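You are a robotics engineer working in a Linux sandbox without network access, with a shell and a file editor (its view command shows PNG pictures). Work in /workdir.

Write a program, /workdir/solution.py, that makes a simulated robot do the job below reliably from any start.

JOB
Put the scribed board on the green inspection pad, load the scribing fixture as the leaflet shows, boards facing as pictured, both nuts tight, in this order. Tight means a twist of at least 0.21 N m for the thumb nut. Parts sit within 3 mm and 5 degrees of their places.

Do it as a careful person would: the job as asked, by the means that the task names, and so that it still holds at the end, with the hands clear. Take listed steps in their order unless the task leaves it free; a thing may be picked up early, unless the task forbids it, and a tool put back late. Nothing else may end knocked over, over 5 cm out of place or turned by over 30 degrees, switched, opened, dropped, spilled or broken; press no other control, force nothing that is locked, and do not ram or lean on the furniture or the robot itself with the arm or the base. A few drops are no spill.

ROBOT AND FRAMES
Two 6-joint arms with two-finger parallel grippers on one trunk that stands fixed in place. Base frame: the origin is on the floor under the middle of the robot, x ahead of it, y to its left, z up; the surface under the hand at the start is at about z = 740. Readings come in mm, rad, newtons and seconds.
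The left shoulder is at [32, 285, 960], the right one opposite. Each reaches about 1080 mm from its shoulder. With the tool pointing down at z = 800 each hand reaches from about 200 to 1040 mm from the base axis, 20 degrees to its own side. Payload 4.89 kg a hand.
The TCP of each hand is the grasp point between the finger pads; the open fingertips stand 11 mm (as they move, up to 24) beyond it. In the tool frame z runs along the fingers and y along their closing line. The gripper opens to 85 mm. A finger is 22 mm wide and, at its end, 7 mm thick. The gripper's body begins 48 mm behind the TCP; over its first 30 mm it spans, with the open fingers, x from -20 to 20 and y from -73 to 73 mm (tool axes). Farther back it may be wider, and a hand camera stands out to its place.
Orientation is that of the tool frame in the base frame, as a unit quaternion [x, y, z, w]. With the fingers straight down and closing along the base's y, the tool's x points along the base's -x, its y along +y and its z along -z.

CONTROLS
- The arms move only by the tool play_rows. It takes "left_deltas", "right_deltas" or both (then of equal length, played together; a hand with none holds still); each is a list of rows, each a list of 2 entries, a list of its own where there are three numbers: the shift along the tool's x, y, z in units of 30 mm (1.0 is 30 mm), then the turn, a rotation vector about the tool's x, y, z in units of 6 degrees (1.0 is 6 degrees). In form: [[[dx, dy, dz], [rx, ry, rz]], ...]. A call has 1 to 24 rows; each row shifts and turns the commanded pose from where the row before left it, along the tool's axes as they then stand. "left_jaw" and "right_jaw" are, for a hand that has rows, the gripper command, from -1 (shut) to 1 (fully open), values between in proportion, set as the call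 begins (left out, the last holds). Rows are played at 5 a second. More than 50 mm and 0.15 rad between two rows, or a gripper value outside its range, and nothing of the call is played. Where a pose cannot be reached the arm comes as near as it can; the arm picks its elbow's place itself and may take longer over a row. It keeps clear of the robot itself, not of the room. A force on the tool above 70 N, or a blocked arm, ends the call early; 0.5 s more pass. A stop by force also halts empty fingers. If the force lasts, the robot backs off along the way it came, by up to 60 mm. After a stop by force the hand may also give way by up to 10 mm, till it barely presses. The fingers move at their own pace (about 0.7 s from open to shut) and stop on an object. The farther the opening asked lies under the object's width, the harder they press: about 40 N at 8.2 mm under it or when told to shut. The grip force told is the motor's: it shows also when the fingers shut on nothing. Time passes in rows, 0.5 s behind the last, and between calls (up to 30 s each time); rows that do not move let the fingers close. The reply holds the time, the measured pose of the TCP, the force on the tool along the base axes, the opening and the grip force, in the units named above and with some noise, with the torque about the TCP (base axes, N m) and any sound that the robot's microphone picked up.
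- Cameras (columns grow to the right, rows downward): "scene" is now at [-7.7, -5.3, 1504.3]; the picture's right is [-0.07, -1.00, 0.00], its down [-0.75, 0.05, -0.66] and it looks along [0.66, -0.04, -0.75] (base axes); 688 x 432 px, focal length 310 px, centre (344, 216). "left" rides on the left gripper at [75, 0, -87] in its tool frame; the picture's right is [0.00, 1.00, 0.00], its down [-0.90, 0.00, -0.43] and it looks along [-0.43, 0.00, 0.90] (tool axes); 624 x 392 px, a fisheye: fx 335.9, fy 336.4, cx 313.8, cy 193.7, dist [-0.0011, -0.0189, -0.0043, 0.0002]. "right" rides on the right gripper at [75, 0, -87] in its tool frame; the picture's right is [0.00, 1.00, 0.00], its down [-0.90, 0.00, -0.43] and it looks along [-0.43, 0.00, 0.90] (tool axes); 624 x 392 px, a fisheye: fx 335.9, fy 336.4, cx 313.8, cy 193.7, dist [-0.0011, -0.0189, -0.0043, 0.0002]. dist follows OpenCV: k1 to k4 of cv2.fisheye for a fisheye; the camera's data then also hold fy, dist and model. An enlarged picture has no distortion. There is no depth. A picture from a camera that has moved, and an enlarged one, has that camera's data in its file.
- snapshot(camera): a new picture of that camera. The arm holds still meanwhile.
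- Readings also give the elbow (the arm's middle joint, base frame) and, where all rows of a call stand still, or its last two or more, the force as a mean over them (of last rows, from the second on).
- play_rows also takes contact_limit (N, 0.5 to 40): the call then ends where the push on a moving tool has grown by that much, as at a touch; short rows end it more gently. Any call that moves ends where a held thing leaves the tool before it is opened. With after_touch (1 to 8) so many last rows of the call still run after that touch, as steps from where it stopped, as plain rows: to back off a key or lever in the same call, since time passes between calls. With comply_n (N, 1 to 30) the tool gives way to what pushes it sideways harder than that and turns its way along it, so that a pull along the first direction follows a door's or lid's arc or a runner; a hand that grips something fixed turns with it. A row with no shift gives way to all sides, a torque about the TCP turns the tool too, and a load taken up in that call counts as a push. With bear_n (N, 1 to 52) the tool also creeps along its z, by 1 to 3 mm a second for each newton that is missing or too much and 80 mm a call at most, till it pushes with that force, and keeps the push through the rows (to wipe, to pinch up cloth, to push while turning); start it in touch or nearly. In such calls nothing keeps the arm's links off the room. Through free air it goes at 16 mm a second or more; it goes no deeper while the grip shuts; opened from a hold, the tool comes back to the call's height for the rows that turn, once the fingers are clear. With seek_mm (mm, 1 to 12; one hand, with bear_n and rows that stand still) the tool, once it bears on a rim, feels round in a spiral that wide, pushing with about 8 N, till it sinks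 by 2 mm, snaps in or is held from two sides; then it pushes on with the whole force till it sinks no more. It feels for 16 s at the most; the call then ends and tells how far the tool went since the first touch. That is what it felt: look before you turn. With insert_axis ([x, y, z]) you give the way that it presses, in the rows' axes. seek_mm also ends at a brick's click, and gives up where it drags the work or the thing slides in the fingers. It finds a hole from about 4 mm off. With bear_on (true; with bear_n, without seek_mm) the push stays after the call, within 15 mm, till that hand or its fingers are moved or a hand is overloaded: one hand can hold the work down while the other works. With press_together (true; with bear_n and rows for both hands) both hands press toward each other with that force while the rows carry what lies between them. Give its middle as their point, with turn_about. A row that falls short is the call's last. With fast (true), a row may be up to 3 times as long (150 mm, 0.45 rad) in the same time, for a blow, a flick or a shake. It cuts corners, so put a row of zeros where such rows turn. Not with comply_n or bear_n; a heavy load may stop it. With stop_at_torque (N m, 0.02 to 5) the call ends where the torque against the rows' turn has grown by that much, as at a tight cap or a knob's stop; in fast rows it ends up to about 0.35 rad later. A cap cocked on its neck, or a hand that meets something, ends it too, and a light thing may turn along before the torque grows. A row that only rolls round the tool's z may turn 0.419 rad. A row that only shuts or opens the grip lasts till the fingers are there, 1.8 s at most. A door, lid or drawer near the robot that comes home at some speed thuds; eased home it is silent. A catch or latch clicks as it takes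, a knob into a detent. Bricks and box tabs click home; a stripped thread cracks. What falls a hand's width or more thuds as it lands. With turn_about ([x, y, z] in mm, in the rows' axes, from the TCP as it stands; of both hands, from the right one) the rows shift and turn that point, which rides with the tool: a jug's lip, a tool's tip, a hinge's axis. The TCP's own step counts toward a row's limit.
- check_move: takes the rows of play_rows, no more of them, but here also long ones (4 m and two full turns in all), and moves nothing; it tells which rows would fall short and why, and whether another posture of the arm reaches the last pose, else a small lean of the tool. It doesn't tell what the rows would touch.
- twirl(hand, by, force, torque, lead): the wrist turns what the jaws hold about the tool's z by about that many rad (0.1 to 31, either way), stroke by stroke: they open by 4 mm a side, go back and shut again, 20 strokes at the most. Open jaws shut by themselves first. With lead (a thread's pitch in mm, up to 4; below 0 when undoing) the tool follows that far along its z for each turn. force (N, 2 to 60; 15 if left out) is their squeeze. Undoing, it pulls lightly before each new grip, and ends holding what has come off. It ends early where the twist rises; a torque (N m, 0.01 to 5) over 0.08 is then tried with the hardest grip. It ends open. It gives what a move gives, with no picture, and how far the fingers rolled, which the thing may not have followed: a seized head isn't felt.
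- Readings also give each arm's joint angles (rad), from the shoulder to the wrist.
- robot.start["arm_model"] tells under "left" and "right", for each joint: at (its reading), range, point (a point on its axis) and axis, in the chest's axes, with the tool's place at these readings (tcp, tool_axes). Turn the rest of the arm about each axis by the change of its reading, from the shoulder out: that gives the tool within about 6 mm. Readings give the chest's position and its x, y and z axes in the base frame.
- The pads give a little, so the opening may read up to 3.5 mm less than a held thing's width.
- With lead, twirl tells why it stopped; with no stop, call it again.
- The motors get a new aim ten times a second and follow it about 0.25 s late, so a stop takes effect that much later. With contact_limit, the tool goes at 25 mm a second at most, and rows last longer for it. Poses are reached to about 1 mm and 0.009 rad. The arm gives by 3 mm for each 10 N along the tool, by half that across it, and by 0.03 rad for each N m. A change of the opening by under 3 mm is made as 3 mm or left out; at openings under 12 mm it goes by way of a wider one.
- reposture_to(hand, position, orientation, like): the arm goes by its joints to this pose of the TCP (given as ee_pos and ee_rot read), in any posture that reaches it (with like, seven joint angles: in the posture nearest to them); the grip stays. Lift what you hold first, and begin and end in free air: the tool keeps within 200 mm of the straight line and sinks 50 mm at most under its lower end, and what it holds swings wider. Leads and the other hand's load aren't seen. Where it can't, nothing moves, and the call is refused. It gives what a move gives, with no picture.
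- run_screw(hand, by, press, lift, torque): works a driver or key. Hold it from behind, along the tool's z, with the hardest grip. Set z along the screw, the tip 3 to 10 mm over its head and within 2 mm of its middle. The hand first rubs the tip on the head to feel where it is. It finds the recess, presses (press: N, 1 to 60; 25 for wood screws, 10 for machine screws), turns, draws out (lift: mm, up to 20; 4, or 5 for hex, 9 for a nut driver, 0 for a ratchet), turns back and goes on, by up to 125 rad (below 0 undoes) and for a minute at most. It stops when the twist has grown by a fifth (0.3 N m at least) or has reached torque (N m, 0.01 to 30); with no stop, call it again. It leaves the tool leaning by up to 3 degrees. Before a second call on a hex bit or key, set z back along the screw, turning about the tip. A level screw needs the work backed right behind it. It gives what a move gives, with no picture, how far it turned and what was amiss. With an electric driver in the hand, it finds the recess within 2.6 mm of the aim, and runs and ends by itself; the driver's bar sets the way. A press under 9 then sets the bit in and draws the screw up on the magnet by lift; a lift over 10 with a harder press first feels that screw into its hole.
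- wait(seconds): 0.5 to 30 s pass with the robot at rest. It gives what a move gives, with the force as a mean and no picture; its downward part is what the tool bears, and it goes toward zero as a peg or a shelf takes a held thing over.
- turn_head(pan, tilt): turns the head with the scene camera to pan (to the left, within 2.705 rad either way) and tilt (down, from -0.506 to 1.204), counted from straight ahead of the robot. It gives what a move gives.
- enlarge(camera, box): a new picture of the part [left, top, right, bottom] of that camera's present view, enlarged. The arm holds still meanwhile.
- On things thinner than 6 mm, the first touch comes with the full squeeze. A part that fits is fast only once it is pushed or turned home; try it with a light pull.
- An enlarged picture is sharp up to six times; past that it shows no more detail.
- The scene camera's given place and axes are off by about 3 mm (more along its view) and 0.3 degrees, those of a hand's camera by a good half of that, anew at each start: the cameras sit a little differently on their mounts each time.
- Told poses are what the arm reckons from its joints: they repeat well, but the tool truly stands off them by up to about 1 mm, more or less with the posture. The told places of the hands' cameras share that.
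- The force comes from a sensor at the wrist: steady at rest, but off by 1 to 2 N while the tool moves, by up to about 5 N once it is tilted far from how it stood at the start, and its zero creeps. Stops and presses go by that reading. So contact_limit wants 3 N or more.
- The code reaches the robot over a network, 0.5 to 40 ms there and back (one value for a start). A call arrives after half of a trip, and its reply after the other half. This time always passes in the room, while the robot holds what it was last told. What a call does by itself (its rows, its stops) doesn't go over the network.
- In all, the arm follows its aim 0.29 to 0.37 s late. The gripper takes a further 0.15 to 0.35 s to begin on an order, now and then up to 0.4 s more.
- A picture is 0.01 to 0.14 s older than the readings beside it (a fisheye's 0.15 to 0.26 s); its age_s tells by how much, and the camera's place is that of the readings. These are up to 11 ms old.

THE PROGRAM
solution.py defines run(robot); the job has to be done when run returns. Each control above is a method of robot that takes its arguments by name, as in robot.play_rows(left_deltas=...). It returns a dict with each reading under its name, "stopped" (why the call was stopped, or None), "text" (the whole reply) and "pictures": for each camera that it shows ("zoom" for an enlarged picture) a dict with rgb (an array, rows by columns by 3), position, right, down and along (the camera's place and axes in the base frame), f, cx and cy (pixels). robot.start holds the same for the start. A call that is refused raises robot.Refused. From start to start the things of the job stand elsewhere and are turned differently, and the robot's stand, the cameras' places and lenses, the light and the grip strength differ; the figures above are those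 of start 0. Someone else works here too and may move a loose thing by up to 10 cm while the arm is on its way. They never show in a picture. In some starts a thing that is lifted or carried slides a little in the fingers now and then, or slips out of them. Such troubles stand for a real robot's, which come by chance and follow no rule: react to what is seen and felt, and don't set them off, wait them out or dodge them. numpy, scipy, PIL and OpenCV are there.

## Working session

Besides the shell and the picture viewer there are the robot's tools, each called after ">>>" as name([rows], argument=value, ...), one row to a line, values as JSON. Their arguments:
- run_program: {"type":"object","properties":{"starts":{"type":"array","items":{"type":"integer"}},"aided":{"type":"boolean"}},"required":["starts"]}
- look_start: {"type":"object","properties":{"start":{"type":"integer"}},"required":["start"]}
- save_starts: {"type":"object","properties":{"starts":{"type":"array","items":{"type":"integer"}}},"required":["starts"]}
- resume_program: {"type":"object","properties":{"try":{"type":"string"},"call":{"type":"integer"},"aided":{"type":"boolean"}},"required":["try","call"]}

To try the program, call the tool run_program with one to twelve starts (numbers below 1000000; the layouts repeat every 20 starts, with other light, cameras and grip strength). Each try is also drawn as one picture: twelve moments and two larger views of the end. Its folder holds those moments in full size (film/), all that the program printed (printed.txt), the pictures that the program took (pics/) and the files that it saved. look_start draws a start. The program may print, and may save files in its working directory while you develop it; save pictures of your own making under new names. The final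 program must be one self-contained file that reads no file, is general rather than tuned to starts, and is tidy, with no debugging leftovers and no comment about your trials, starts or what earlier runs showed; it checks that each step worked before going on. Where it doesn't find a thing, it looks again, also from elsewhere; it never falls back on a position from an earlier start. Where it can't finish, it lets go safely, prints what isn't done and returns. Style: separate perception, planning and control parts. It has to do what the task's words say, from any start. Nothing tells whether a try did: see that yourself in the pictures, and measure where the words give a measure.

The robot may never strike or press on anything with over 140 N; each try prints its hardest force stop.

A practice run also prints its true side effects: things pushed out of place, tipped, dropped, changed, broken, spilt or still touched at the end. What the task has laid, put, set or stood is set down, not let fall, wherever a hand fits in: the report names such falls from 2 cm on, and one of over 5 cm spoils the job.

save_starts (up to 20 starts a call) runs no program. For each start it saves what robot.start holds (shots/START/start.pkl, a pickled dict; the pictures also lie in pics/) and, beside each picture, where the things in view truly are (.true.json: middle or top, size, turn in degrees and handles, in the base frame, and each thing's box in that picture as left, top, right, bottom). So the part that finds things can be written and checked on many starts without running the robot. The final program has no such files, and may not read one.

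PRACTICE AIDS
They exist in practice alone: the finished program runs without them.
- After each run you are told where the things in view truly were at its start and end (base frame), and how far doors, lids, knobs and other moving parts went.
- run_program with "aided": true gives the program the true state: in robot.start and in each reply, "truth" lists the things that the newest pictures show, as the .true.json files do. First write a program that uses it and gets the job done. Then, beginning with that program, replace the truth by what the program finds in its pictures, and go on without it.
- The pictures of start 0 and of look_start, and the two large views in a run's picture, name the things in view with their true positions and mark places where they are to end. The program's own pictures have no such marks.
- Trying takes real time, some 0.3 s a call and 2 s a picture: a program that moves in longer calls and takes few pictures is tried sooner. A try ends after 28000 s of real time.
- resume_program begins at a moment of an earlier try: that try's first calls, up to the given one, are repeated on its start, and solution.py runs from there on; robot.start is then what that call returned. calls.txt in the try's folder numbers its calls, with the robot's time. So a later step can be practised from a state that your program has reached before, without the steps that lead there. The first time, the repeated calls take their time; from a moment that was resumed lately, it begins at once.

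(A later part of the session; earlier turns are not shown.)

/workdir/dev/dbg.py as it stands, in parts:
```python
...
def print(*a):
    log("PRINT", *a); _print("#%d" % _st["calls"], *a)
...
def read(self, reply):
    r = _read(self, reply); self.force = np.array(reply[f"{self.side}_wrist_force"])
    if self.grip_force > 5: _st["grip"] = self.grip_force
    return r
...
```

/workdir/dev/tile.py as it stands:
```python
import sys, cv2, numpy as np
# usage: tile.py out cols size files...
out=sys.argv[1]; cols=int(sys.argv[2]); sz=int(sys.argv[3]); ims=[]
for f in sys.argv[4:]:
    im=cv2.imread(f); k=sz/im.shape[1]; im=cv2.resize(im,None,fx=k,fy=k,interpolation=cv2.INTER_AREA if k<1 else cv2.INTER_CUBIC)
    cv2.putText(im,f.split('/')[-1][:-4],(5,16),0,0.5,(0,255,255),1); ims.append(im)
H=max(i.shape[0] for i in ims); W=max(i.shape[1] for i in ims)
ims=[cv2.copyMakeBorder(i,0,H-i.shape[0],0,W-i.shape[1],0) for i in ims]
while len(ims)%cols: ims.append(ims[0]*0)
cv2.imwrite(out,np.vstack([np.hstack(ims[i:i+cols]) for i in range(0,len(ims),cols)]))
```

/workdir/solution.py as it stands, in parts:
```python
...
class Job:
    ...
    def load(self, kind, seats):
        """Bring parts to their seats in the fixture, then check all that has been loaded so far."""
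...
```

>>> run_program(starts=[76,77,78,79,80,81,82,83,84,85,86,87])

```text
start 76: the program ran to its end; ended at 1253 s after 581 calls; force stops 0; side effects: none; picture: runs/058_start76/film.png
truly, at the start (base frame, mm): scribed board middle [679.0, 30.0, 765.0], turned -90.0 degrees; green inspection pad top [565.0, 30.0, 742.0], turned 90.0 degrees; small copper board middle [672.0, 382.0, 759.0], turned -88.0 degrees; small copper board middle [672.0, 318.0, 759.0], turned 88.0 degrees; small copper board middle [672.0, 254.0, 759.0], turned -93.0 degrees; small copper board middle [600.0, 381.0, 759.0], turned 93.0 degrees; small copper board middle [600.0, 317.0, 759.0], turned -89.0 degrees; small copper board middle [600.0, 253.0, 759.0], turned 87.0 degrees; window mask middle [791.0, -375.0, 755.0], turned 20.0 degrees; locating pin middle [476.0, -115.0, 766.0], turned 81.0 degrees; locating pin middle [469.0, -159.0, 766.0], turned 81.0 degrees; thumb nut middle [580.0, -340.0, 747.0], turned -106.0 degrees; thumb nut middle [624.0, -82.0, 752.0], turned -52.0 degrees; feed plate middle [636.0, 317.0, 749.0], turned -90.0 degrees; pin holder middle [465.0, -186.0, 748.0], turned -99.0 degrees; leaflet middle [924.0, 67.0, 873.0], turned -89.0 degrees
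truly, at the end (base frame, mm): scribed board middle [564.0, 30.0, 743.0], turned -89.0 degrees; green inspection pad top [565.0, 30.0, 742.0], turned 90.0 degrees; small copper board middle [751.0, 94.0, 765.0], turned -90.0 degrees; small copper board middle [751.0, 30.0, 765.0], turned -90.0 degrees; small copper board middle [751.0, -34.0, 765.0], turned -90.0 degrees; small copper board middle [679.0, 94.0, 765.0], turned -90.0 degrees; small copper board middle [679.0, 30.0, 765.0], turned -90.0 degrees; small copper board middle [679.0, -34.0, 765.0], turned -90.0 degrees; window mask middle [716.0, 30.0, 780.0], turned 90.0 degrees; locating pin middle [767.0, -83.0, 776.0], turned 81.0 degrees; locating pin middle [663.0, 143.0, 776.0], turned 80.0 degrees; thumb nut middle [715.0, -83.0, 779.0], turned 168.0 degrees; thumb nut middle [715.0, 143.0, 779.0], turned 1.0 degrees; feed plate middle [636.0, 317.0, 749.0], turned -90.0 degrees; pin holder middle [465.0, -186.0, 748.0], turned -99.0 degrees
Trying again: the thumb nut is no longer where it was

start 77: the program ran to its end; ended at 1177 s after 554 calls; force stops 0; side effects: none; picture: runs/058_start77/film.png
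truly, at the start (base frame, mm): scribed board middle [679.0, 30.0, 765.0], turned -90.0 degrees; green inspection pad top [565.0, 30.0, 742.0], turned 90.0 degrees; small copper board middle [757.0, 416.0, 759.0], turned -106.0 degrees; small copper board middle [738.0, 355.0, 759.0], turned 70.0 degrees; small copper board middle [718.0, 294.0, 759.0], turned -111.0 degrees; small copper board middle [689.0, 438.0, 759.0], turned 75.0 degrees; small copper board middle [669.0, 377.0, 759.0], turned -107.0 degrees; small copper board middle [649.0, 316.0, 759.0], turned 69.0 degrees; window mask middle [847.0, -331.0, 755.0], turned 138.0 degrees; locating pin middle [620.0, -172.0, 766.0], turned 102.0 degrees; locating pin middle [630.0, -216.0, 766.0], turned 102.0 degrees; thumb nut middle [538.0, -170.0, 747.0], turned 89.0 degrees; thumb nut middle [604.0, -56.0, 747.0], turned -163.0 degrees; pin holder middle [635.0, -242.0, 748.0], turned -78.0 degrees; feed plate middle [703.0, 366.0, 749.0], turned -108.0 degrees
truly, at the end (base frame, mm): scribed board middle [565.0, 29.0, 743.0], turned -90.0 degrees; green inspection pad top [565.0, 30.0, 742.0], turned 90.0 degrees; small copper board middle [751.0, 94.0, 765.0], turned -90.0 degrees; small copper board middle [751.0, 30.0, 765.0], turned -90.0 degrees; small copper board middle [751.0, -34.0, 765.0], turned -90.0 degrees; small copper board middle [679.0, 94.0, 765.0], turned -90.0 degrees; small copper board middle [679.0, 30.0, 765.0], turned -90.0 degrees; small copper board middle [679.0, -34.0, 765.0], turned -90.0 degrees; window mask middle [715.0, 30.0, 780.0], turned -90.0 degrees; locating pin middle [767.0, -83.0, 776.0], turned 102.0 degrees; locating pin middle [663.0, 143.0, 776.0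], turned 102.0 degrees; thumb nut middle [715.0, -83.0, 779.0], turned 4.0 degrees; thumb nut middle [715.0, 143.0, 779.0], turned 108.0 degrees; pin holder middle [635.0, -242.0, 748.0], turned -78.0 degrees; feed plate middle [703.0, 366.0, 749.0], turned -108.0 degrees
Trying again: the thumb nut is no longer where it was

start 78: the program ran to its end; ended at 1332 s after 636 calls; force stops 0; side effects: none; picture: runs/058_start78/film.png
truly, at the start (base frame, mm): scribed board middle [679.0, -20.0, 765.0], turned -90.0 degrees; green inspection pad top [565.0, -20.0, 742.0], turned 90.0 degrees; small copper board middle [768.0, 374.0, 759.0], turned -110.0 degrees; small copper board middle [744.0, 315.0, 759.0], turned 66.0 degrees; small copper board middle [720.0, 255.0, 759.0], turned -115.0 degrees; small copper board middle [701.0, 401.0, 759.0], turned 71.0 degrees; small copper board middle [677.0, 342.0, 759.0], turned -111.0 degrees; small copper board middle [653.0, 282.0, 759.0], turned 65.0 degrees; window mask middle [811.0, -388.0, 755.0], turned 170.0 degrees; locating pin middle [556.0, -197.0, 766.0], turned 63.0 degrees; locating pin middle [535.0, -237.0, 766.0], turned 63.0 degrees; thumb nut middle [766.0, -182.0, 747.0], turned -80.0 degrees; thumb nut middle [758.0, -238.0, 747.0], turned -1.0 degrees; pin holder middle [523.0, -261.0, 748.0], turned -117.0 degrees; feed plate middle [711.0, 328.0, 749.0], turned -112.0 degrees
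truly, at the end (base frame, mm): scribed board middle [565.0, -20.0, 743.0], turned -89.0 degrees; green inspection pad top [565.0, -20.0, 742.0], turned 90.0 degrees; small copper board middle [751.0, 44.0, 765.0], turned -90.0 degrees; small copper board middle [751.0, -20.0, 765.0], turned -90.0 degrees; small copper board middle [751.0, -84.0, 765.0], turned -90.0 degrees; small copper board middle [679.0, 44.0, 765.0], turned -90.0 degrees; small copper board middle [679.0, -20.0, 765.0], turned -90.0 degrees; small copper board middle [679.0, -84.0, 765.0], turned -90.0 degrees; window mask middle [715.0, -20.0, 780.0], turned -90.0 degrees; locating pin middle [767.0, -133.0, 776.0], turned 63.0 degrees; locating pin middle [663.0, 93.0, 776.0], turned 63.0 degrees; thumb nut middle [715.0, 93.0, 779.0], turned -142.0 degrees; thumb nut middle [715.0, -133.0, 779.0], turned -83.0 degrees; pin holder middle [523.0, -261.0, 748.0], turned -117.0 degrees

start 79: the program ran to its end; ended at 1122 s after 533 calls; force stops 0; side effects: none; picture: runs/058_start79/film.png
truly, at the start (base frame, mm): scribed board middle [629.0, -20.0, 765.0], turned -90.0 degrees; green inspection pad top [515.0, -20.0, 742.0], turned 90.0 degrees; small copper board middle [709.0, 343.0, 759.0], turned -86.0 degrees; small copper board middle [711.0, 279.0, 759.0], turned 90.0 degrees; small copper board middle [714.0, 215.0, 759.0], turned -91.0 degrees; small copper board middle [637.0, 340.0, 759.0], turned 95.0 degrees; small copper board middle [639.0, 276.0, 759.0], turned -87.0 degrees; small copper board middle [642.0, 212.0, 759.0], turned 89.0 degrees; window mask middle [792.0, -397.0, 755.0], turned -141.0 degrees; locating pin middle [540.0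, -149.0, 766.0], turned 84.0 degrees; locating pin middle [536.0, -193.0, 766.0], turned 84.0 degrees; thumb nut middle [452.0, -342.0, 747.0], turned 134.0 degrees; thumb nut middle [635.0, -193.0, 747.0], turned -46.0 degrees; pin holder middle [533.0, -220.0, 748.0], turned -96.0 degrees; feed plate middle [675.0, 278.0, 749.0], turned -88.0 degrees; leaflet middle [881.0, 5.0, 873.0], turned -87.0 degrees
truly, at the end (base frame, mm): scribed board middle [515.0, -20.0, 743.0], turned -90.0 degrees; green inspection pad top [515.0, -20.0, 742.0], turned 90.0 degrees; small copper board middle [629.0, 44.0, 765.0], turned -90.0 degrees; small copper board middle [629.0, -20.0, 765.0], turned -90.0 degrees; small copper board middle [629.0, -84.0, 765.0], turned -90.0 degrees; small copper board middle [701.0, 44.0, 765.0], turned -90.0 degrees; small copper board middle [701.0, -20.0, 765.0], turned -90.0 degrees; small copper board middle [701.0, -84.0, 765.0], turned -90.0 degrees; window mask middle [665.0, -20.0, 780.0], turned -90.0 degrees; locating pin middle [717.0, -133.0, 776.0], turned 84.0 degrees; locating pin middle [613.0, 93.0, 776.0], turned 84.0 degrees; thumb nut middle [665.0, -133.0, 779.0], turned 52.0 degrees; thumb nut middle [665.0, 93.0, 779.0], turned 157.0 degrees; pin holder middle [533.0, -220.0, 748.0], turned -96.0 degrees; feed plate middle [675.0, 278.0, 749.0], turned -88.0 degrees

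start 80: the program ran to its end; ended at 1212 s after 566 calls; force stops 0; side effects: none; picture: runs/058_start80/film.png
truly, at the start (base frame, mm): scribed board middle [629.0, -20.0, 765.0], turned -90.0 degrees; green inspection pad top [515.0, -20.0, 742.0], turned 90.0 degrees; small copper board middle [677.0, 386.0, 759.0], turned -113.0 degrees; small copper board middle [650.0, 328.0, 759.0], turned 63.0 degrees; small copper board middle [623.0, 270.0, 759.0], turned -118.0 degrees; small copper board middle [611.0, 416.0, 759.0], turned 68.0 degrees; small copper board middle [585.0, 358.0, 759.0], turned -114.0 degrees; small copper board middle [558.0, 300.0, 759.0], turned 62.0 degrees; window mask middle [794.0, -439.0, 755.0], turned -45.0 degrees; locating pin middle [546.0, -193.0, 766.0], turned 66.0 degrees; locating pin middle [528.0, -234.0, 766.0], turned 66.0 degrees; thumb nut middle [719.0, -244.0, 747.0], turned -32.0 degrees; thumb nut middle [540.0, -125.0, 747.0], turned 10.0 degrees; pin holder middle [517.0, -259.0, 748.0], turned -114.0 degrees; feed plate middle [617.0, 343.0, 749.0], turned -115.0 degrees; leaflet middle [879.0, -12.0, 873.0], turned -90.0 degrees
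truly, at the end (base frame, mm): scribed board middle [515.0, -20.0, 743.0], turned -90.0 degrees; green inspection pad top [515.0, -20.0, 742.0], turned 90.0 degrees; small copper board middle [701.0, 44.0, 765.0], turned -90.0 degrees; small copper board middle [701.0, -20.0, 765.0], turned -90.0 degrees; small copper board middle [701.0, -84.0, 765.0], turned -90.0 degrees; small copper board middle [629.0, 44.0, 765.0], turned -90.0 degrees; small copper board middle [629.0, -20.0, 765.0], turned -90.0 degrees; small copper board middle [629.0, -84.0, 765.0], turned -90.0 degrees; window mask middle [666.0, -21.0, 780.0], turned -90.0 degrees; locating pin middle [717.0, -133.0, 776.0], turned 71.0 degrees; locating pin middle [613.0, 93.0, 776.0], turned 67.0 degrees; thumb nut middle [665.0, -133.0, 779.0], turned -120.0 degrees; thumb nut middle [665.0, 93.0, 779.0], turned -86.0 degrees; pin holder middle [517.0, -259.0, 748.0], turned -114.0 degrees; feed plate middle [617.0, 343.0, 749.0], turned -115.0 degrees

start 81: the program ran to its end; ended at 1170 s after 537 calls; force stops 0; side effects: none; picture: runs/058_start81/film.png
truly, at the start (base frame, mm): scribed board middle [679.0, 30.0, 765.0], turned -90.0 degrees; green inspection pad top [565.0, 30.0, 742.0], turned 90.0 degrees; small copper board middle [682.0, 364.0, 759.0], turned -91.0 degrees; small copper board middle [679.0, 300.0, 759.0], turned 85.0 degrees; small copper board middle [676.0, 236.0, 759.0], turned -96.0 degrees; small copper board middle [610.0, 368.0, 759.0], turned 90.0 degrees; small copper board middle [607.0, 304.0, 759.0], turned -92.0 degrees; small copper board middle [604.0, 240.0, 759.0], turned 84.0 degrees; window mask middle [792.0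, -339.0, 755.0], turned 109.0 degrees; locating pin middle [447.0, -150.0, 766.0], turned 115.0 degrees; locating pin middle [466.0, -190.0, 766.0], turned 115.0 degrees; thumb nut middle [691.0, -157.0, 747.0], turned -71.0 degrees; thumb nut middle [751.0, -146.0, 747.0], turned -94.0 degrees; pin holder middle [478.0, -215.0, 748.0], turned -65.0 degrees; feed plate middle [643.0, 302.0, 749.0], turned -93.0 degrees; leaflet middle [928.0, 38.0, 873.0], turned -88.0 degrees
truly, at the end (base frame, mm): scribed board middle [565.0, 29.0, 743.0], turned -89.0 degrees; green inspection pad top [565.0, 30.0, 742.0], turned 90.0 degrees; small copper board middle [751.0, 94.0, 765.0], turned -90.0 degrees; small copper board middle [751.0, 30.0, 765.0], turned -90.0 degrees; small copper board middle [751.0, -34.0, 765.0], turned -90.0 degrees; small copper board middle [679.0, 94.0, 765.0], turned -90.0 degrees; small copper board middle [679.0, 30.0, 765.0], turned -90.0 degrees; small copper board middle [679.0, -34.0, 765.0], turned -90.0 degrees; window mask middle [715.0, 29.0, 780.0], turned 90.0 degrees; locating pin middle [767.0, -83.0, 776.0], turned 116.0 degrees; locating pin middle [663.0, 143.0, 776.0], turned 116.0 degrees; thumb nut middle [715.0, 143.0, 779.0], turned 171.0 degrees; thumb nut middle [715.0, -83.0, 779.0], turned -83.0 degrees; pin holder middle [478.0, -215.0, 748.0], turned -65.0 degrees; feed plate middle [643.0, 302.0, 749.0], turned -93.0 degrees

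start 82: the program ran to its end; ended at 1195 s after 546 calls; force stops 0; side effects: none; picture: runs/058_start82/film.png
truly, at the start (base frame, mm): scribed board middle [679.0, 30.0, 765.0], turned -90.0 degrees; green inspection pad top [565.0, 30.0, 742.0], turned 90.0 degrees; small copper board middle [672.0, 342.0, 759.0], turned -119.0 degrees; small copper board middle [640.0, 287.0, 759.0], turned 57.0 degrees; small copper board middle [607.0, 232.0, 759.0], turned -124.0 degrees; small copper board middle [611.0, 379.0, 759.0], turned 62.0 degrees; small copper board middle [578.0, 324.0, 759.0], turned -120.0 degrees; small copper board middle [545.0, 269.0, 759.0], turned 56.0 degrees; window mask middle [865.0, -350.0, 755.0], turned 123.0 degrees; locating pin middle [607.0, -133.0, 766.0], turned 111.0 degrees; locating pin middle [623.0, -175.0, 766.0], turned 111.0 degrees; thumb nut middle [741.0, -78.0, 761.0], turned -73.0 degrees; thumb nut middle [638.0, -310.0, 747.0], turned 12.0 degrees; feed plate middle [609.0, 306.0, 749.0], turned -121.0 degrees; pin holder middle [633.0, -200.0, 748.0], turned -69.0 degrees; leaflet middle [924.0, 58.0, 873.0], turned -88.0 degrees
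truly, at the end (base frame, mm): scribed board middle [565.0, 30.0, 743.0], turned -91.0 degrees; green inspection pad top [565.0, 30.0, 742.0], turned 90.0 degrees; small copper board middle [679.0, 30.0, 765.0], turned -90.0 degrees; small copper board middle [679.0, -34.0, 765.0], turned -90.0 degrees; small copper board middle [751.0, -34.0, 765.0], turned -90.0 degrees; small copper board middle [679.0, 94.0, 765.0], turned -90.0 degrees; small copper board middle [751.0, 95.0, 765.0], turned -90.0 degrees; small copper board middle [751.0, 30.0, 765.0], turned -90.0 degrees; window mask middle [714.0, 31.0, 780.0], turned 90.0 degrees; locating pin middle [767.0, -83.0, 776.0], turned 111.0 degrees; locating pin middle [662.0, 143.0, 776.0], turned 109.0 degrees; thumb nut middle [715.0, 143.0, 779.0], turned -179.0 degrees; thumb nut middle [715.0, -83.0, 779.0], turned -114.0 degrees; feed plate middle [609.0, 306.0, 749.0], turned -121.0 degrees

start 83: the program ran to its end; ended at 1205 s after 540 calls; force stops 0; side effects: none; picture: runs/058_start83/film.png
truly, at the start (base frame, mm): scribed board middle [729.0, -20.0, 765.0], turned -90.0 degrees; green inspection pad top [615.0, -20.0, 742.0], turned 90.0 degrees; small copper board middle [694.0, 358.0, 759.0], turned -106.0 degrees; small copper board middle [674.0, 298.0, 759.0], turned 70.0 degrees; small copper board middle [653.0, 237.0, 759.0], turned -111.0 degrees; small copper board middle [626.0, 381.0, 759.0], turned 75.0 degrees; small copper board middle [605.0, 320.0, 759.0], turned -107.0 degrees; small copper board middle [585.0, 260.0, 759.0], turned 69.0 degrees; window mask middle [908.0, -387.0, 755.0], turned 109.0 degrees; locating pin middle [550.0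, -146.0, 766.0], turned 104.0 degrees; locating pin middle [561.0, -190.0, 766.0], turned 104.0 degrees; thumb nut middle [652.0, -395.0, 747.0], turned 85.0 degrees; thumb nut middle [550.0, -353.0, 747.0], turned -126.0 degrees; feed plate middle [640.0, 309.0, 749.0], turned -108.0 degrees; pin holder middle [568.0, -216.0, 748.0], turned -76.0 degrees; leaflet middle [971.0, 100.0, 873.0], turned -85.0 degrees
truly, at the end (base frame, mm): scribed board middle [615.0, -21.0, 743.0], turned -90.0 degrees; green inspection pad top [615.0, -20.0, 742.0], turned 90.0 degrees; small copper board middle [801.0, 44.0, 765.0], turned -90.0 degrees; small copper board middle [729.0, -84.0, 765.0], turned -90.0 degrees; small copper board middle [801.0, -84.0, 765.0], turned -90.0 degrees; small copper board middle [729.0, 44.0, 765.0], turned -90.0 degrees; small copper board middle [729.0, -20.0, 765.0], turned -90.0 degrees; small copper board middle [801.0, -20.0, 765.0], turned -90.0 degrees; window mask middle [764.0, -21.0, 780.0], turned -90.0 degrees; locating pin middle [817.0, -133.0, 776.0], turned 104.0 degrees; locating pin middle [713.0, 93.0, 776.0], turned 103.0 degrees; thumb nut middle [765.0, -133.0, 779.0], turned -6.0 degrees; thumb nut middle [765.0, 93.0, 779.0], turned 131.0 degrees; feed plate middle [640.0, 309.0, 749.0], turned -108.0 degrees; pin holder middle [568.0, -216.0, 748.0], turned -76.0 degrees

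start 84: the program ran to its end; ended at 1244 s after 576 calls; force stops 0; side effects: none; picture: runs/058_start84/film.png
truly, at the start (base frame, mm): scribed board middle [729.0, -20.0, 765.0], turned -90.0 degrees; green inspection pad top [615.0, -20.0, 742.0], turned 90.0 degrees; small copper board middle [828.0, 320.0, 759.0], turned -88.0 degrees; small copper board middle [828.0, 256.0, 759.0], turned 88.0 degrees; small copper board middle [829.0, 192.0, 759.0], turned -93.0 degrees; small copper board middle [756.0, 320.0, 759.0], turned 93.0 degrees; small copper board middle [756.0, 256.0, 759.0], turned -89.0 degrees; small copper board middle [757.0, 192.0, 759.0], turned 87.0 degrees; window mask middle [902.0, -394.0, 755.0], turned 138.0 degrees; locating pin middle [602.0, -188.0, 766.0], turned 51.0 degrees; locating pin middle [574.0, -223.0, 766.0], turned 51.0 degrees; thumb nut middle [808.0, 11.0, 761.0], turned -78.0 degrees; thumb nut middle [660.0, -409.0, 747.0], turned -146.0 degrees; pin holder middle [557.0, -244.0, 748.0], turned -129.0 degrees; feed plate middle [792.0, 256.0, 749.0], turned -90.0 degrees
truly, at the end (base frame, mm): scribed board middle [615.0, -20.0, 743.0], turned -90.0 degrees; green inspection pad top [615.0, -20.0, 742.0], turned 90.0 degrees; small copper board middle [729.0, 44.0, 765.0], turned -90.0 degrees; small copper board middle [729.0, -20.0, 765.0], turned -90.0 degrees; small copper board middle [729.0, -84.0, 765.0], turned -90.0 degrees; small copper board middle [801.0, 45.0, 765.0], turned -90.0 degrees; small copper board middle [801.0, -20.0, 765.0], turned -90.0 degrees; small copper board middle [801.0, -84.0, 765.0], turned -90.0 degrees; window mask middle [765.0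, -19.0, 780.0], turned -90.0 degrees; locating pin middle [817.0, -133.0, 776.0], turned 52.0 degrees; locating pin middle [713.0, 94.0, 776.0], turned 51.0 degrees; thumb nut middle [765.0, 93.0, 779.0], turned -89.0 degrees; thumb nut middle [765.0, -133.0, 779.0], turned 134.0 degrees; pin holder middle [557.0, -244.0, 748.0], turned -129.0 degrees

start 85: the program ran to its end; ended at 1257 s after 576 calls; force stops 0; side effects: none; picture: runs/058_start85/film.png
truly, at the start (base frame, mm): scribed board middle [629.0, -20.0, 765.0], turned -90.0 degrees; green inspection pad top [515.0, -20.0, 742.0], turned 90.0 degrees; small copper board middle [619.0, 363.0, 759.0], turned -87.0 degrees; small copper board middle [620.0, 299.0, 759.0], turned 89.0 degrees; small copper board middle [620.0, 235.0, 759.0], turned -92.0 degrees; small copper board middle [547.0, 363.0, 759.0], turned 94.0 degrees; small copper board middle [548.0, 299.0, 759.0], turned -88.0 degrees; small copper board middle [548.0, 235.0, 759.0], turned 88.0 degrees; window mask middle [759.0, -395.0, 755.0], turned -43.0 degrees; locating pin middle [524.0, -175.0, 766.0], turned 91.0 degrees; locating pin middle [525.0, -220.0, 766.0], turned 91.0 degrees; thumb nut middle [645.0, -141.0, 761.0], turned 116.0 degrees; thumb nut middle [460.0, -211.0, 747.0], turned -58.0 degrees; feed plate middle [584.0, 299.0, 749.0], turned -89.0 degrees; pin holder middle [525.0, -247.0, 748.0], turned -89.0 degrees; leaflet middle [897.0, -23.0, 873.0], turned -89.0 degrees
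truly, at the end (base frame, mm): scribed board middle [515.0, -20.0, 743.0], turned -90.0 degrees; green inspection pad top [515.0, -20.0, 742.0], turned 90.0 degrees; small copper board middle [701.0, 44.0, 765.0], turned -90.0 degrees; small copper board middle [701.0, -20.0, 765.0], turned -90.0 degrees; small copper board middle [701.0, -84.0, 765.0], turned -90.0 degrees; small copper board middle [629.0, 44.0, 765.0], turned -90.0 degrees; small copper board middle [629.0, -20.0, 765.0], turned -90.0 degrees; small copper board middle [629.0, -84.0, 765.0], turned -90.0 degrees; window mask middle [665.0, -20.0, 780.0], turned -90.0 degrees; locating pin middle [717.0, -133.0, 776.0], turned 91.0 degrees; locating pin middle [613.0, 93.0, 776.0], turned 92.0 degrees; thumb nut middle [665.0, 93.0, 779.0], turned -13.0 degrees; thumb nut middle [665.0, -133.0, 779.0], turned -141.0 degrees; feed plate middle [584.0, 299.0, 749.0], turned -89.0 degrees; pin holder middle [525.0, -247.0, 748.0], turned -89.0 degrees

start 86: the program ran to its end; ended at 1194 s after 574 calls; force stops 0; side effects: none; picture: runs/058_start86/film.png
truly, at the start (base frame, mm): scribed board middle [679.0, 30.0, 765.0], turned -90.0 degrees; green inspection pad top [565.0, 30.0, 742.0], turned 90.0 degrees; small copper board middle [648.0, 326.0, 759.0], turned -112.0 degrees; small copper board middle [622.0, 268.0, 759.0], turned 64.0 degrees; small copper board middle [596.0, 209.0, 759.0], turned -117.0 degrees; small copper board middle [582.0, 355.0, 759.0], turned 69.0 degrees; small copper board middle [556.0, 297.0, 759.0], turned -113.0 degrees; small copper board middle [530.0, 238.0, 759.0], turned 63.0 degrees; window mask middle [821.0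, -336.0, 755.0], turned 59.0 degrees; locating pin middle [591.0, -163.0, 766.0], turned 94.0 degrees; locating pin middle [594.0, -208.0, 766.0], turned 94.0 degrees; thumb nut middle [533.0, -117.0, 747.0], turned -136.0 degrees; thumb nut middle [518.0, -229.0, 747.0], turned -21.0 degrees; pin holder middle [596.0, -235.0, 748.0], turned -86.0 degrees; feed plate middle [589.0, 282.0, 749.0], turned -114.0 degrees; leaflet middle [927.0, 53.0, 873.0], turned -87.0 degrees
truly, at the end (base frame, mm): scribed board middle [565.0, 29.0, 743.0], turned -90.0 degrees; green inspection pad top [565.0, 30.0, 742.0], turned 90.0 degrees; small copper board middle [679.0, 30.0, 765.0], turned -90.0 degrees; small copper board middle [679.0, -34.0, 765.0], turned -90.0 degrees; small copper board middle [751.0, -34.0, 765.0], turned -90.0 degrees; small copper board middle [679.0, 94.0, 765.0], turned -90.0 degrees; small copper board middle [751.0, 94.0, 765.0], turned -90.0 degrees; small copper board middle [751.0, 30.0, 765.0], turned -90.0 degrees; window mask middle [715.0, 30.0, 780.0], turned -90.0 degrees; locating pin middle [767.0, -83.0, 776.0], turned 94.0 degrees; locating pin middle [663.0, 143.0, 776.0], turned 94.0 degrees; thumb nut middle [715.0, 143.0, 779.0], turned 117.0 degrees; thumb nut middle [715.0, -83.0, 779.0], turned -97.0 degrees; feed plate middle [589.0, 282.0, 749.0], turned -114.0 degrees; pin holder middle [596.0, -235.0, 748.0], turned -86.0 degrees

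start 87: the program ran to its end; ended at 1182 s after 546 calls; force stops 0; side effects: none; picture: runs/058_start87/film.png
truly, at the start (base frame, mm): scribed board middle [679.0, 80.0, 765.0], turned -90.0 degrees; green inspection pad top [565.0, 80.0, 742.0], turned 90.0 degrees; small copper board middle [621.0, 441.0, 759.0], turned -62.0 degrees; small copper board middle [649.0, 384.0, 759.0], turned 114.0 degrees; small copper board middle [677.0, 326.0, 759.0], turned -67.0 degrees; small copper board middle [556.0, 410.0, 759.0], turned 119.0 degrees; small copper board middle [584.0, 352.0, 759.0], turned -63.0 degrees; small copper board middle [612.0, 295.0, 759.0], turned 113.0 degrees; window mask middle [805.0, -306.0, 755.0], turned 90.0 degrees; locating pin middle [522.0, -81.0, 766.0], turned 75.0 degrees; locating pin middle [511.0, -125.0, 766.0], turned 75.0 degrees; thumb nut middle [694.0, -78.0, 747.0], turned -117.0 degrees; thumb nut middle [673.0, -297.0, 747.0], turned -16.0 degrees; feed plate middle [617.0, 368.0, 749.0], turned -64.0 degrees; pin holder middle [504.0, -151.0, 748.0], turned -105.0 degrees; leaflet middle [937.0, 78.0, 873.0], turned -91.0 degrees
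truly, at the end (base frame, mm): scribed board middle [565.0, 79.0, 743.0], turned -90.0 degrees; green inspection pad top [565.0, 80.0, 742.0], turned 90.0 degrees; small copper board middle [679.0, 144.0, 765.0], turned -90.0 degrees; small copper board middle [679.0, 80.0, 765.0], turned -90.0 degrees; small copper board middle [679.0, 16.0, 765.0], turned -90.0 degrees; small copper board middle [751.0, 144.0, 765.0], turned -90.0 degrees; small copper board middle [751.0, 80.0, 765.0], turned -90.0 degrees; small copper board middle [751.0, 16.0, 765.0], turned -90.0 degrees; window mask middle [715.0, 80.0, 780.0], turned 90.0 degrees; locating pin middle [767.0, -33.0, 776.0], turned 76.0 degrees; locating pin middle [663.0, 193.0, 776.0], turned 75.0 degrees; thumb nut middle [715.0, 193.0, 779.0], turned -139.0 degrees; thumb nut middle [715.0, -33.0, 779.0], turned -93.0 degrees; feed plate middle [617.0, 368.0, 749.0], turned -64.0 degrees
```

```bash
cd /workdir && for s in 76 77 78 79 80 81 82 83 84 85 86 87; do echo -n "$s twirls $(grep -c twirl runs/058_start$s/calls.txt) first $(grep -m1 twirl runs/058_start$s/calls.txt | cut -d' ' -f1) | "; cmp runs/058_start$s/solution.py solution.py && echo same; done; python3 - <<'EOF'
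import json,glob
run='/workdir/runs/058_start78'
for j in sorted(glob.glob(run+'/pics/*_zoom.json'),key=lambda s:int(s.split('/')[-1][:-10])):
    n=int(j.split('/')[-1][:-10]); d=json.load(open(j))
    if n>440 or 60<n<130: print(n,[round(x) for x in d['position']],end='; ')
EOF
```

```text
76 twirls 8 first 451 | same
77 twirls 8 first 453 | same
78 twirls 8 first 485 | same
79 twirls 8 first 411 | same
80 twirls 8 first 441 | same
81 twirls 8 first 419 | same
82 twirls 8 first 440 | same
83 twirls 8 first 426 | same
84 twirls 8 first 455 | same
85 twirls 8 first 454 | same
86 twirls 8 first 425 | same
87 twirls 8 first 417 | same
66 [485, 17, 997]; 68 [485, -62, 997]; 71 [608, -60, 997]; 73 [608, 20, 997]; 76 [680, -143, 953]; 78 [630, -183, 952]; 80 [680, -224, 952]; 87 [481, 19, 997]; 89 [481, -61, 996]; 91 [492, -21, 890]; 94 [603, 19, 997]; 96 [603, -61, 996]; 101 [606, -20, 886]; 109 [604, -21, 887]; 112 [490, -22, 866]; 116 [490, -22, 852]; 121 [490, -22, 882]; 125 [478, -60, 996]; 127 [478, 19, 996]; 441 [679, -222, 953]; 443 [629, -182, 952]; 446 [679, -142, 953]; 451 [749, -234, 896]; 471 [596, -240, 998]; 473 [595, -320, 998]; 475 [587, -321, 953]; 477 [536, -281, 953]; 479 [586, -241, 953]; 485 [784, -253, 850]; 503 [588, -319, 998]; 505 [588, -239, 998]; 507 [588, -238, 953]; 509 [538, -278, 952]; 511 [588, -318, 953]; 515 [597, -280, 878]; 525 [598, -280, 874]; 528 [638, 94, 915]; 535 [640, 94, 896]; 538 [648, 62, 894]; 543 [747, 160, 890]; 548 [694, 165, 889]; 552 [687, 164, 887]; 582 [652, 137, 917]; 584 [639, -133, 935]; 588 [674, -198, 997]; 590 [674, -278, 998]; 592 [673, -277, 952]; 594 [624, -237, 952]; 596 [673, -196, 952]; 600 [683, -234, 878]; 610 [682, -235, 874]; 612 [639, -132, 916]; 616 [639, -132, 901]; 619 [640, -132, 895]; 622 [646, -165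, 895]; 630 [747, -65, 890]; 635 [694, -60, 888]; 639 [660, -80, 887]; 654 [644, -159, 917]; 657 [639, 94, 936]; 686 [652, 137, 918]; 691 [478, 18, 998]; 693 [478, -62, 998]; 695 [488, -22, 891]; 
```

View /workdir/runs/058_start78/film.png

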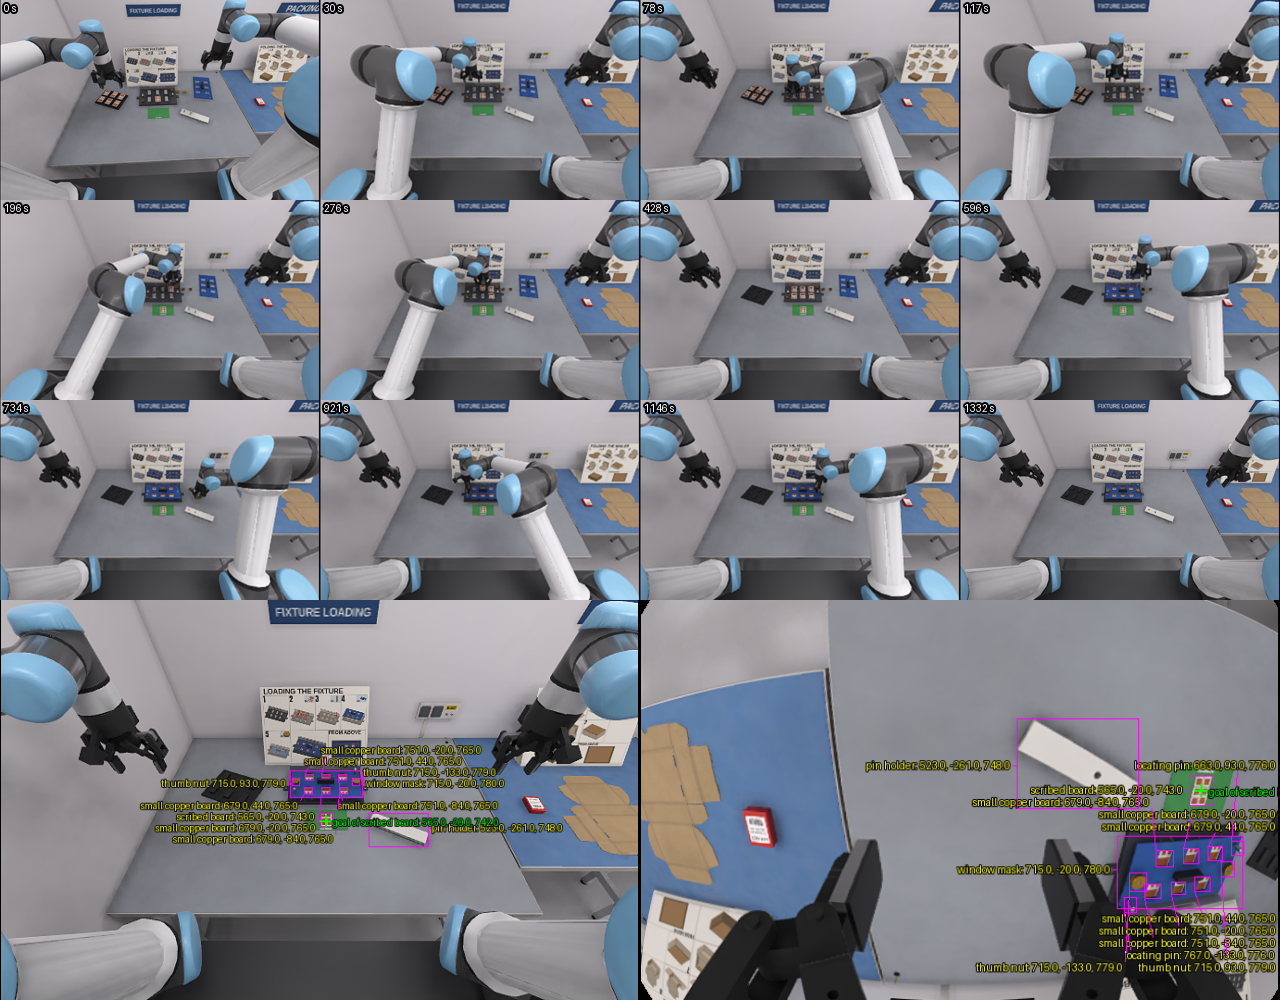

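```bash
cd /workdir && R=runs/058_start78/pics; python3 dev/tile.py out/t.jpg 4 320 $R/076_zoom.png $R/078_zoom.png $R/443_zoom.png $R/451_zoom.png $R/477_zoom.png $R/485_zoom.png $R/509_zoom.png $R/515_zoom.png $R/535_zoom.png $R/588_zoom.png $R/594_zoom.png $R/619_zoom.png; python3 - <<'EOF'
import json,glob
for s in range(20):
    T={}
    for c in ('scene','left','right'):
        for t in json.load(open(f'/workdir/shots/{s}/pics/000_{c}.true.json'))['things']:
            if 'nut' in t['name']: T[tuple(t['centre'])]={k:v for k,v in t.items() if k not in('name','box','size','handles')}
    print(s,list(T.values()))
EOF
```

```text
0 [{'centre': [719.0, -244.0, 747.0], 'yaw': -32.0, 'tilt': 0, 'foot_top_z': [740.0, 755.0]}, {'centre': [540.0, -125.0, 747.0], 'yaw': 10.0, 'tilt': 0, 'foot_top_z': [740.0, 755.0]}]
1 [{'centre': [691.0, -157.0, 747.0], 'yaw': -71.0, 'tilt': 0, 'foot_top_z': [740.0, 755.0]}, {'centre': [751.0, -146.0, 747.0], 'yaw': -94.0, 'tilt': 0, 'foot_top_z': [740.0, 755.0]}]
2 [{'centre': [741.0, -78.0, 761.0], 'yaw': -73.0, 'tilt': 0, 'foot_top_z': [754.0, 769.0]}, {'centre': [638.0, -310.0, 747.0], 'yaw': 12.0, 'tilt': 0, 'foot_top_z': [740.0, 755.0]}]
3 [{'centre': [652.0, -395.0, 747.0], 'yaw': 85.0, 'tilt': 0, 'foot_top_z': [740.0, 755.0]}, {'centre': [550.0, -353.0, 747.0], 'yaw': -126.0, 'tilt': 0, 'foot_top_z': [740.0, 755.0]}]
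4 [{'centre': [808.0, 10.0, 761.0], 'yaw': -78.0, 'tilt': 0, 'foot_top_z': [754.0, 769.0]}, {'centre': [660.0, -409.0, 747.0], 'yaw': -147.0, 'tilt': 0, 'foot_top_z': [740.0, 755.0]}]
5 [{'centre': [645.0, -141.0, 761.0], 'yaw': 116.0, 'tilt': 0, 'foot_top_z': [754.0, 769.0]}, {'centre': [460.0, -211.0, 747.0], 'yaw': -58.0, 'tilt': 0, 'foot_top_z': [740.0, 755.0]}]
6 [{'centre': [533.0, -117.0, 747.0], 'yaw': -136.0, 'tilt': 0, 'foot_top_z': [740.0, 755.0]}, {'centre': [518.0, -229.0, 747.0], 'yaw': -21.0, 'tilt': 0, 'foot_top_z': [740.0, 755.0]}]
7 [{'centre': [694.0, -78.0, 747.0], 'yaw': -117.0, 'tilt': 0, 'foot_top_z': [740.0, 755.0]}, {'centre': [673.0, -297.0, 747.0], 'yaw': -16.0, 'tilt': 0, 'foot_top_z': [740.0, 755.0]}]
8 [{'centre': [645.0, -125.0, 761.0], 'yaw': -6.0, 'tilt': 0, 'foot_top_z': [754.0, 769.0]}, {'centre': [451.0, -330.0, 747.0], 'yaw': -94.0, 'tilt': 0, 'foot_top_z': [740.0, 755.0]}]
9 [{'centre': [501.0, -361.0, 747.0], 'yaw': 173.0, 'tilt': 0, 'foot_top_z': [740.0, 755.0]}, {'centre': [482.0, -113.0, 747.0], 'yaw': -172.0, 'tilt': 0, 'foot_top_z': [740.0, 755.0]}]
10 [{'centre': [554.0, -222.0, 747.0], 'yaw': 100.0, 'tilt': 0, 'foot_top_z': [740.0, 755.0]}, {'centre': [520.0, -154.0, 747.0], 'yaw': 130.0, 'tilt': 0, 'foot_top_z': [740.0, 755.0]}]
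11 [{'centre': [588.0, -183.0, 747.0], 'yaw': -4.0, 'tilt': 0, 'foot_top_z': [740.0, 755.0]}, {'centre': [637.0, -395.0, 747.0], 'yaw': -110.0, 'tilt': 0, 'foot_top_z': [740.0, 755.0]}]
12 [{'centre': [786.0, -208.0, 747.0], 'yaw': -135.0, 'tilt': 0, 'foot_top_z': [740.0, 755.0]}, {'centre': [516.0, -186.0, 747.0], 'yaw': -144.0, 'tilt': 0, 'foot_top_z': [740.0, 755.0]}]
13 [{'centre': [669.0, -132.0, 747.0], 'yaw': 172.0, 'tilt': 0, 'foot_top_z': [740.0, 755.0]}, {'centre': [438.0, -255.0, 747.0], 'yaw': -148.0, 'tilt': 180, 'foot_top_z': [740.0, 755.0]}]
14 [{'centre': [456.0, -351.0, 747.0], 'yaw': 75.0, 'tilt': 0, 'foot_top_z': [740.0, 755.0]}, {'centre': [692.0, -157.0, 761.0], 'yaw': 44.0, 'tilt': 0, 'foot_top_z': [754.0, 769.0]}]
15 [{'centre': [490.0, -242.0, 747.0], 'yaw': -59.0, 'tilt': 0, 'foot_top_z': [740.0, 755.0]}, {'centre': [585.0, -372.0, 747.0], 'yaw': -86.0, 'tilt': 0, 'foot_top_z': [740.0, 755.0]}]
16 [{'centre': [580.0, -340.0, 747.0], 'yaw': -106.0, 'tilt': 0, 'foot_top_z': [740.0, 755.0]}, {'centre': [624.0, -82.0, 752.0], 'yaw': -52.0, 'tilt': 48, 'foot_top_z': [732.0, 771.0]}]
17 [{'centre': [538.0, -170.0, 747.0], 'yaw': 89.0, 'tilt': 0, 'foot_top_z': [740.0, 755.0]}, {'centre': [604.0, -56.0, 747.0], 'yaw': -163.0, 'tilt': 0, 'foot_top_z': [740.0, 755.0]}]
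18 [{'centre': [766.0, -183.0, 747.0], 'yaw': -80.0, 'tilt': 180, 'foot_top_z': [740.0, 755.0]}, {'centre': [758.0, -238.0, 747.0], 'yaw': -1.0, 'tilt': 0, 'foot_top_z': [740.0, 755.0]}]
19 [{'centre': [452.0, -342.0, 747.0], 'yaw': 134.0, 'tilt': 0, 'foot_top_z': [740.0, 755.0]}, {'centre': [635.0, -193.0, 747.0], 'yaw': -46.0, 'tilt': 0, 'foot_top_z': [740.0, 755.0]}]
```

View /workdir/out/t.jpg

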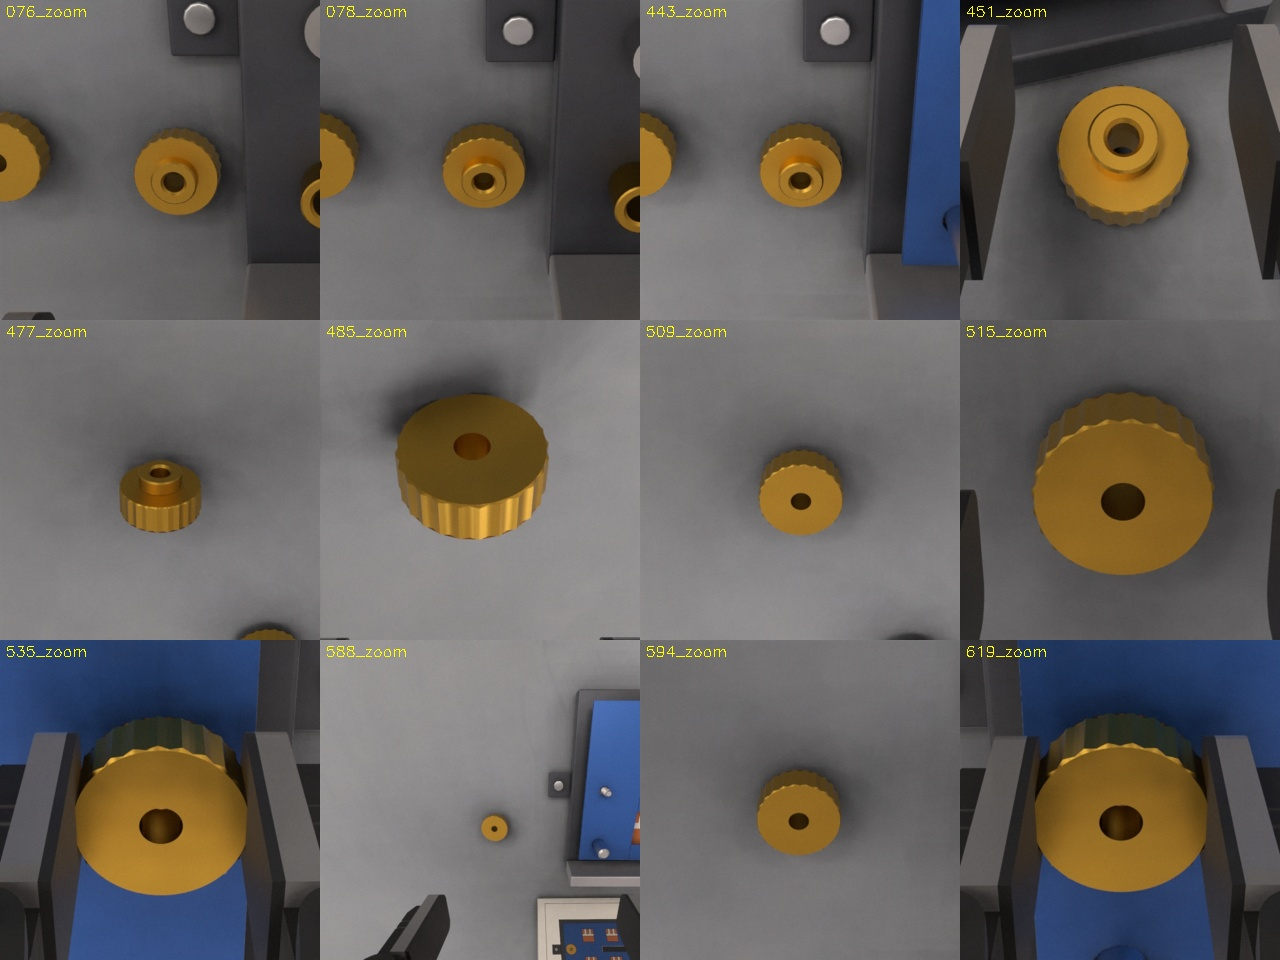

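```bash
cd /workdir && md5sum solution.py final_3.py && python3 -c "import ast;ast.parse(open('solution.py').read());print('parses')" && grep -nE "open\(|np\.load|pickle|imread|imwrite|truth" solution.py | head; ls runs | tail -3
```

```text
d230035aca35e695919a232077ca9e0a  solution.py
d230035aca35e695919a232077ca9e0a  final_3.py
parses
058_start85
058_start86
058_start87
```

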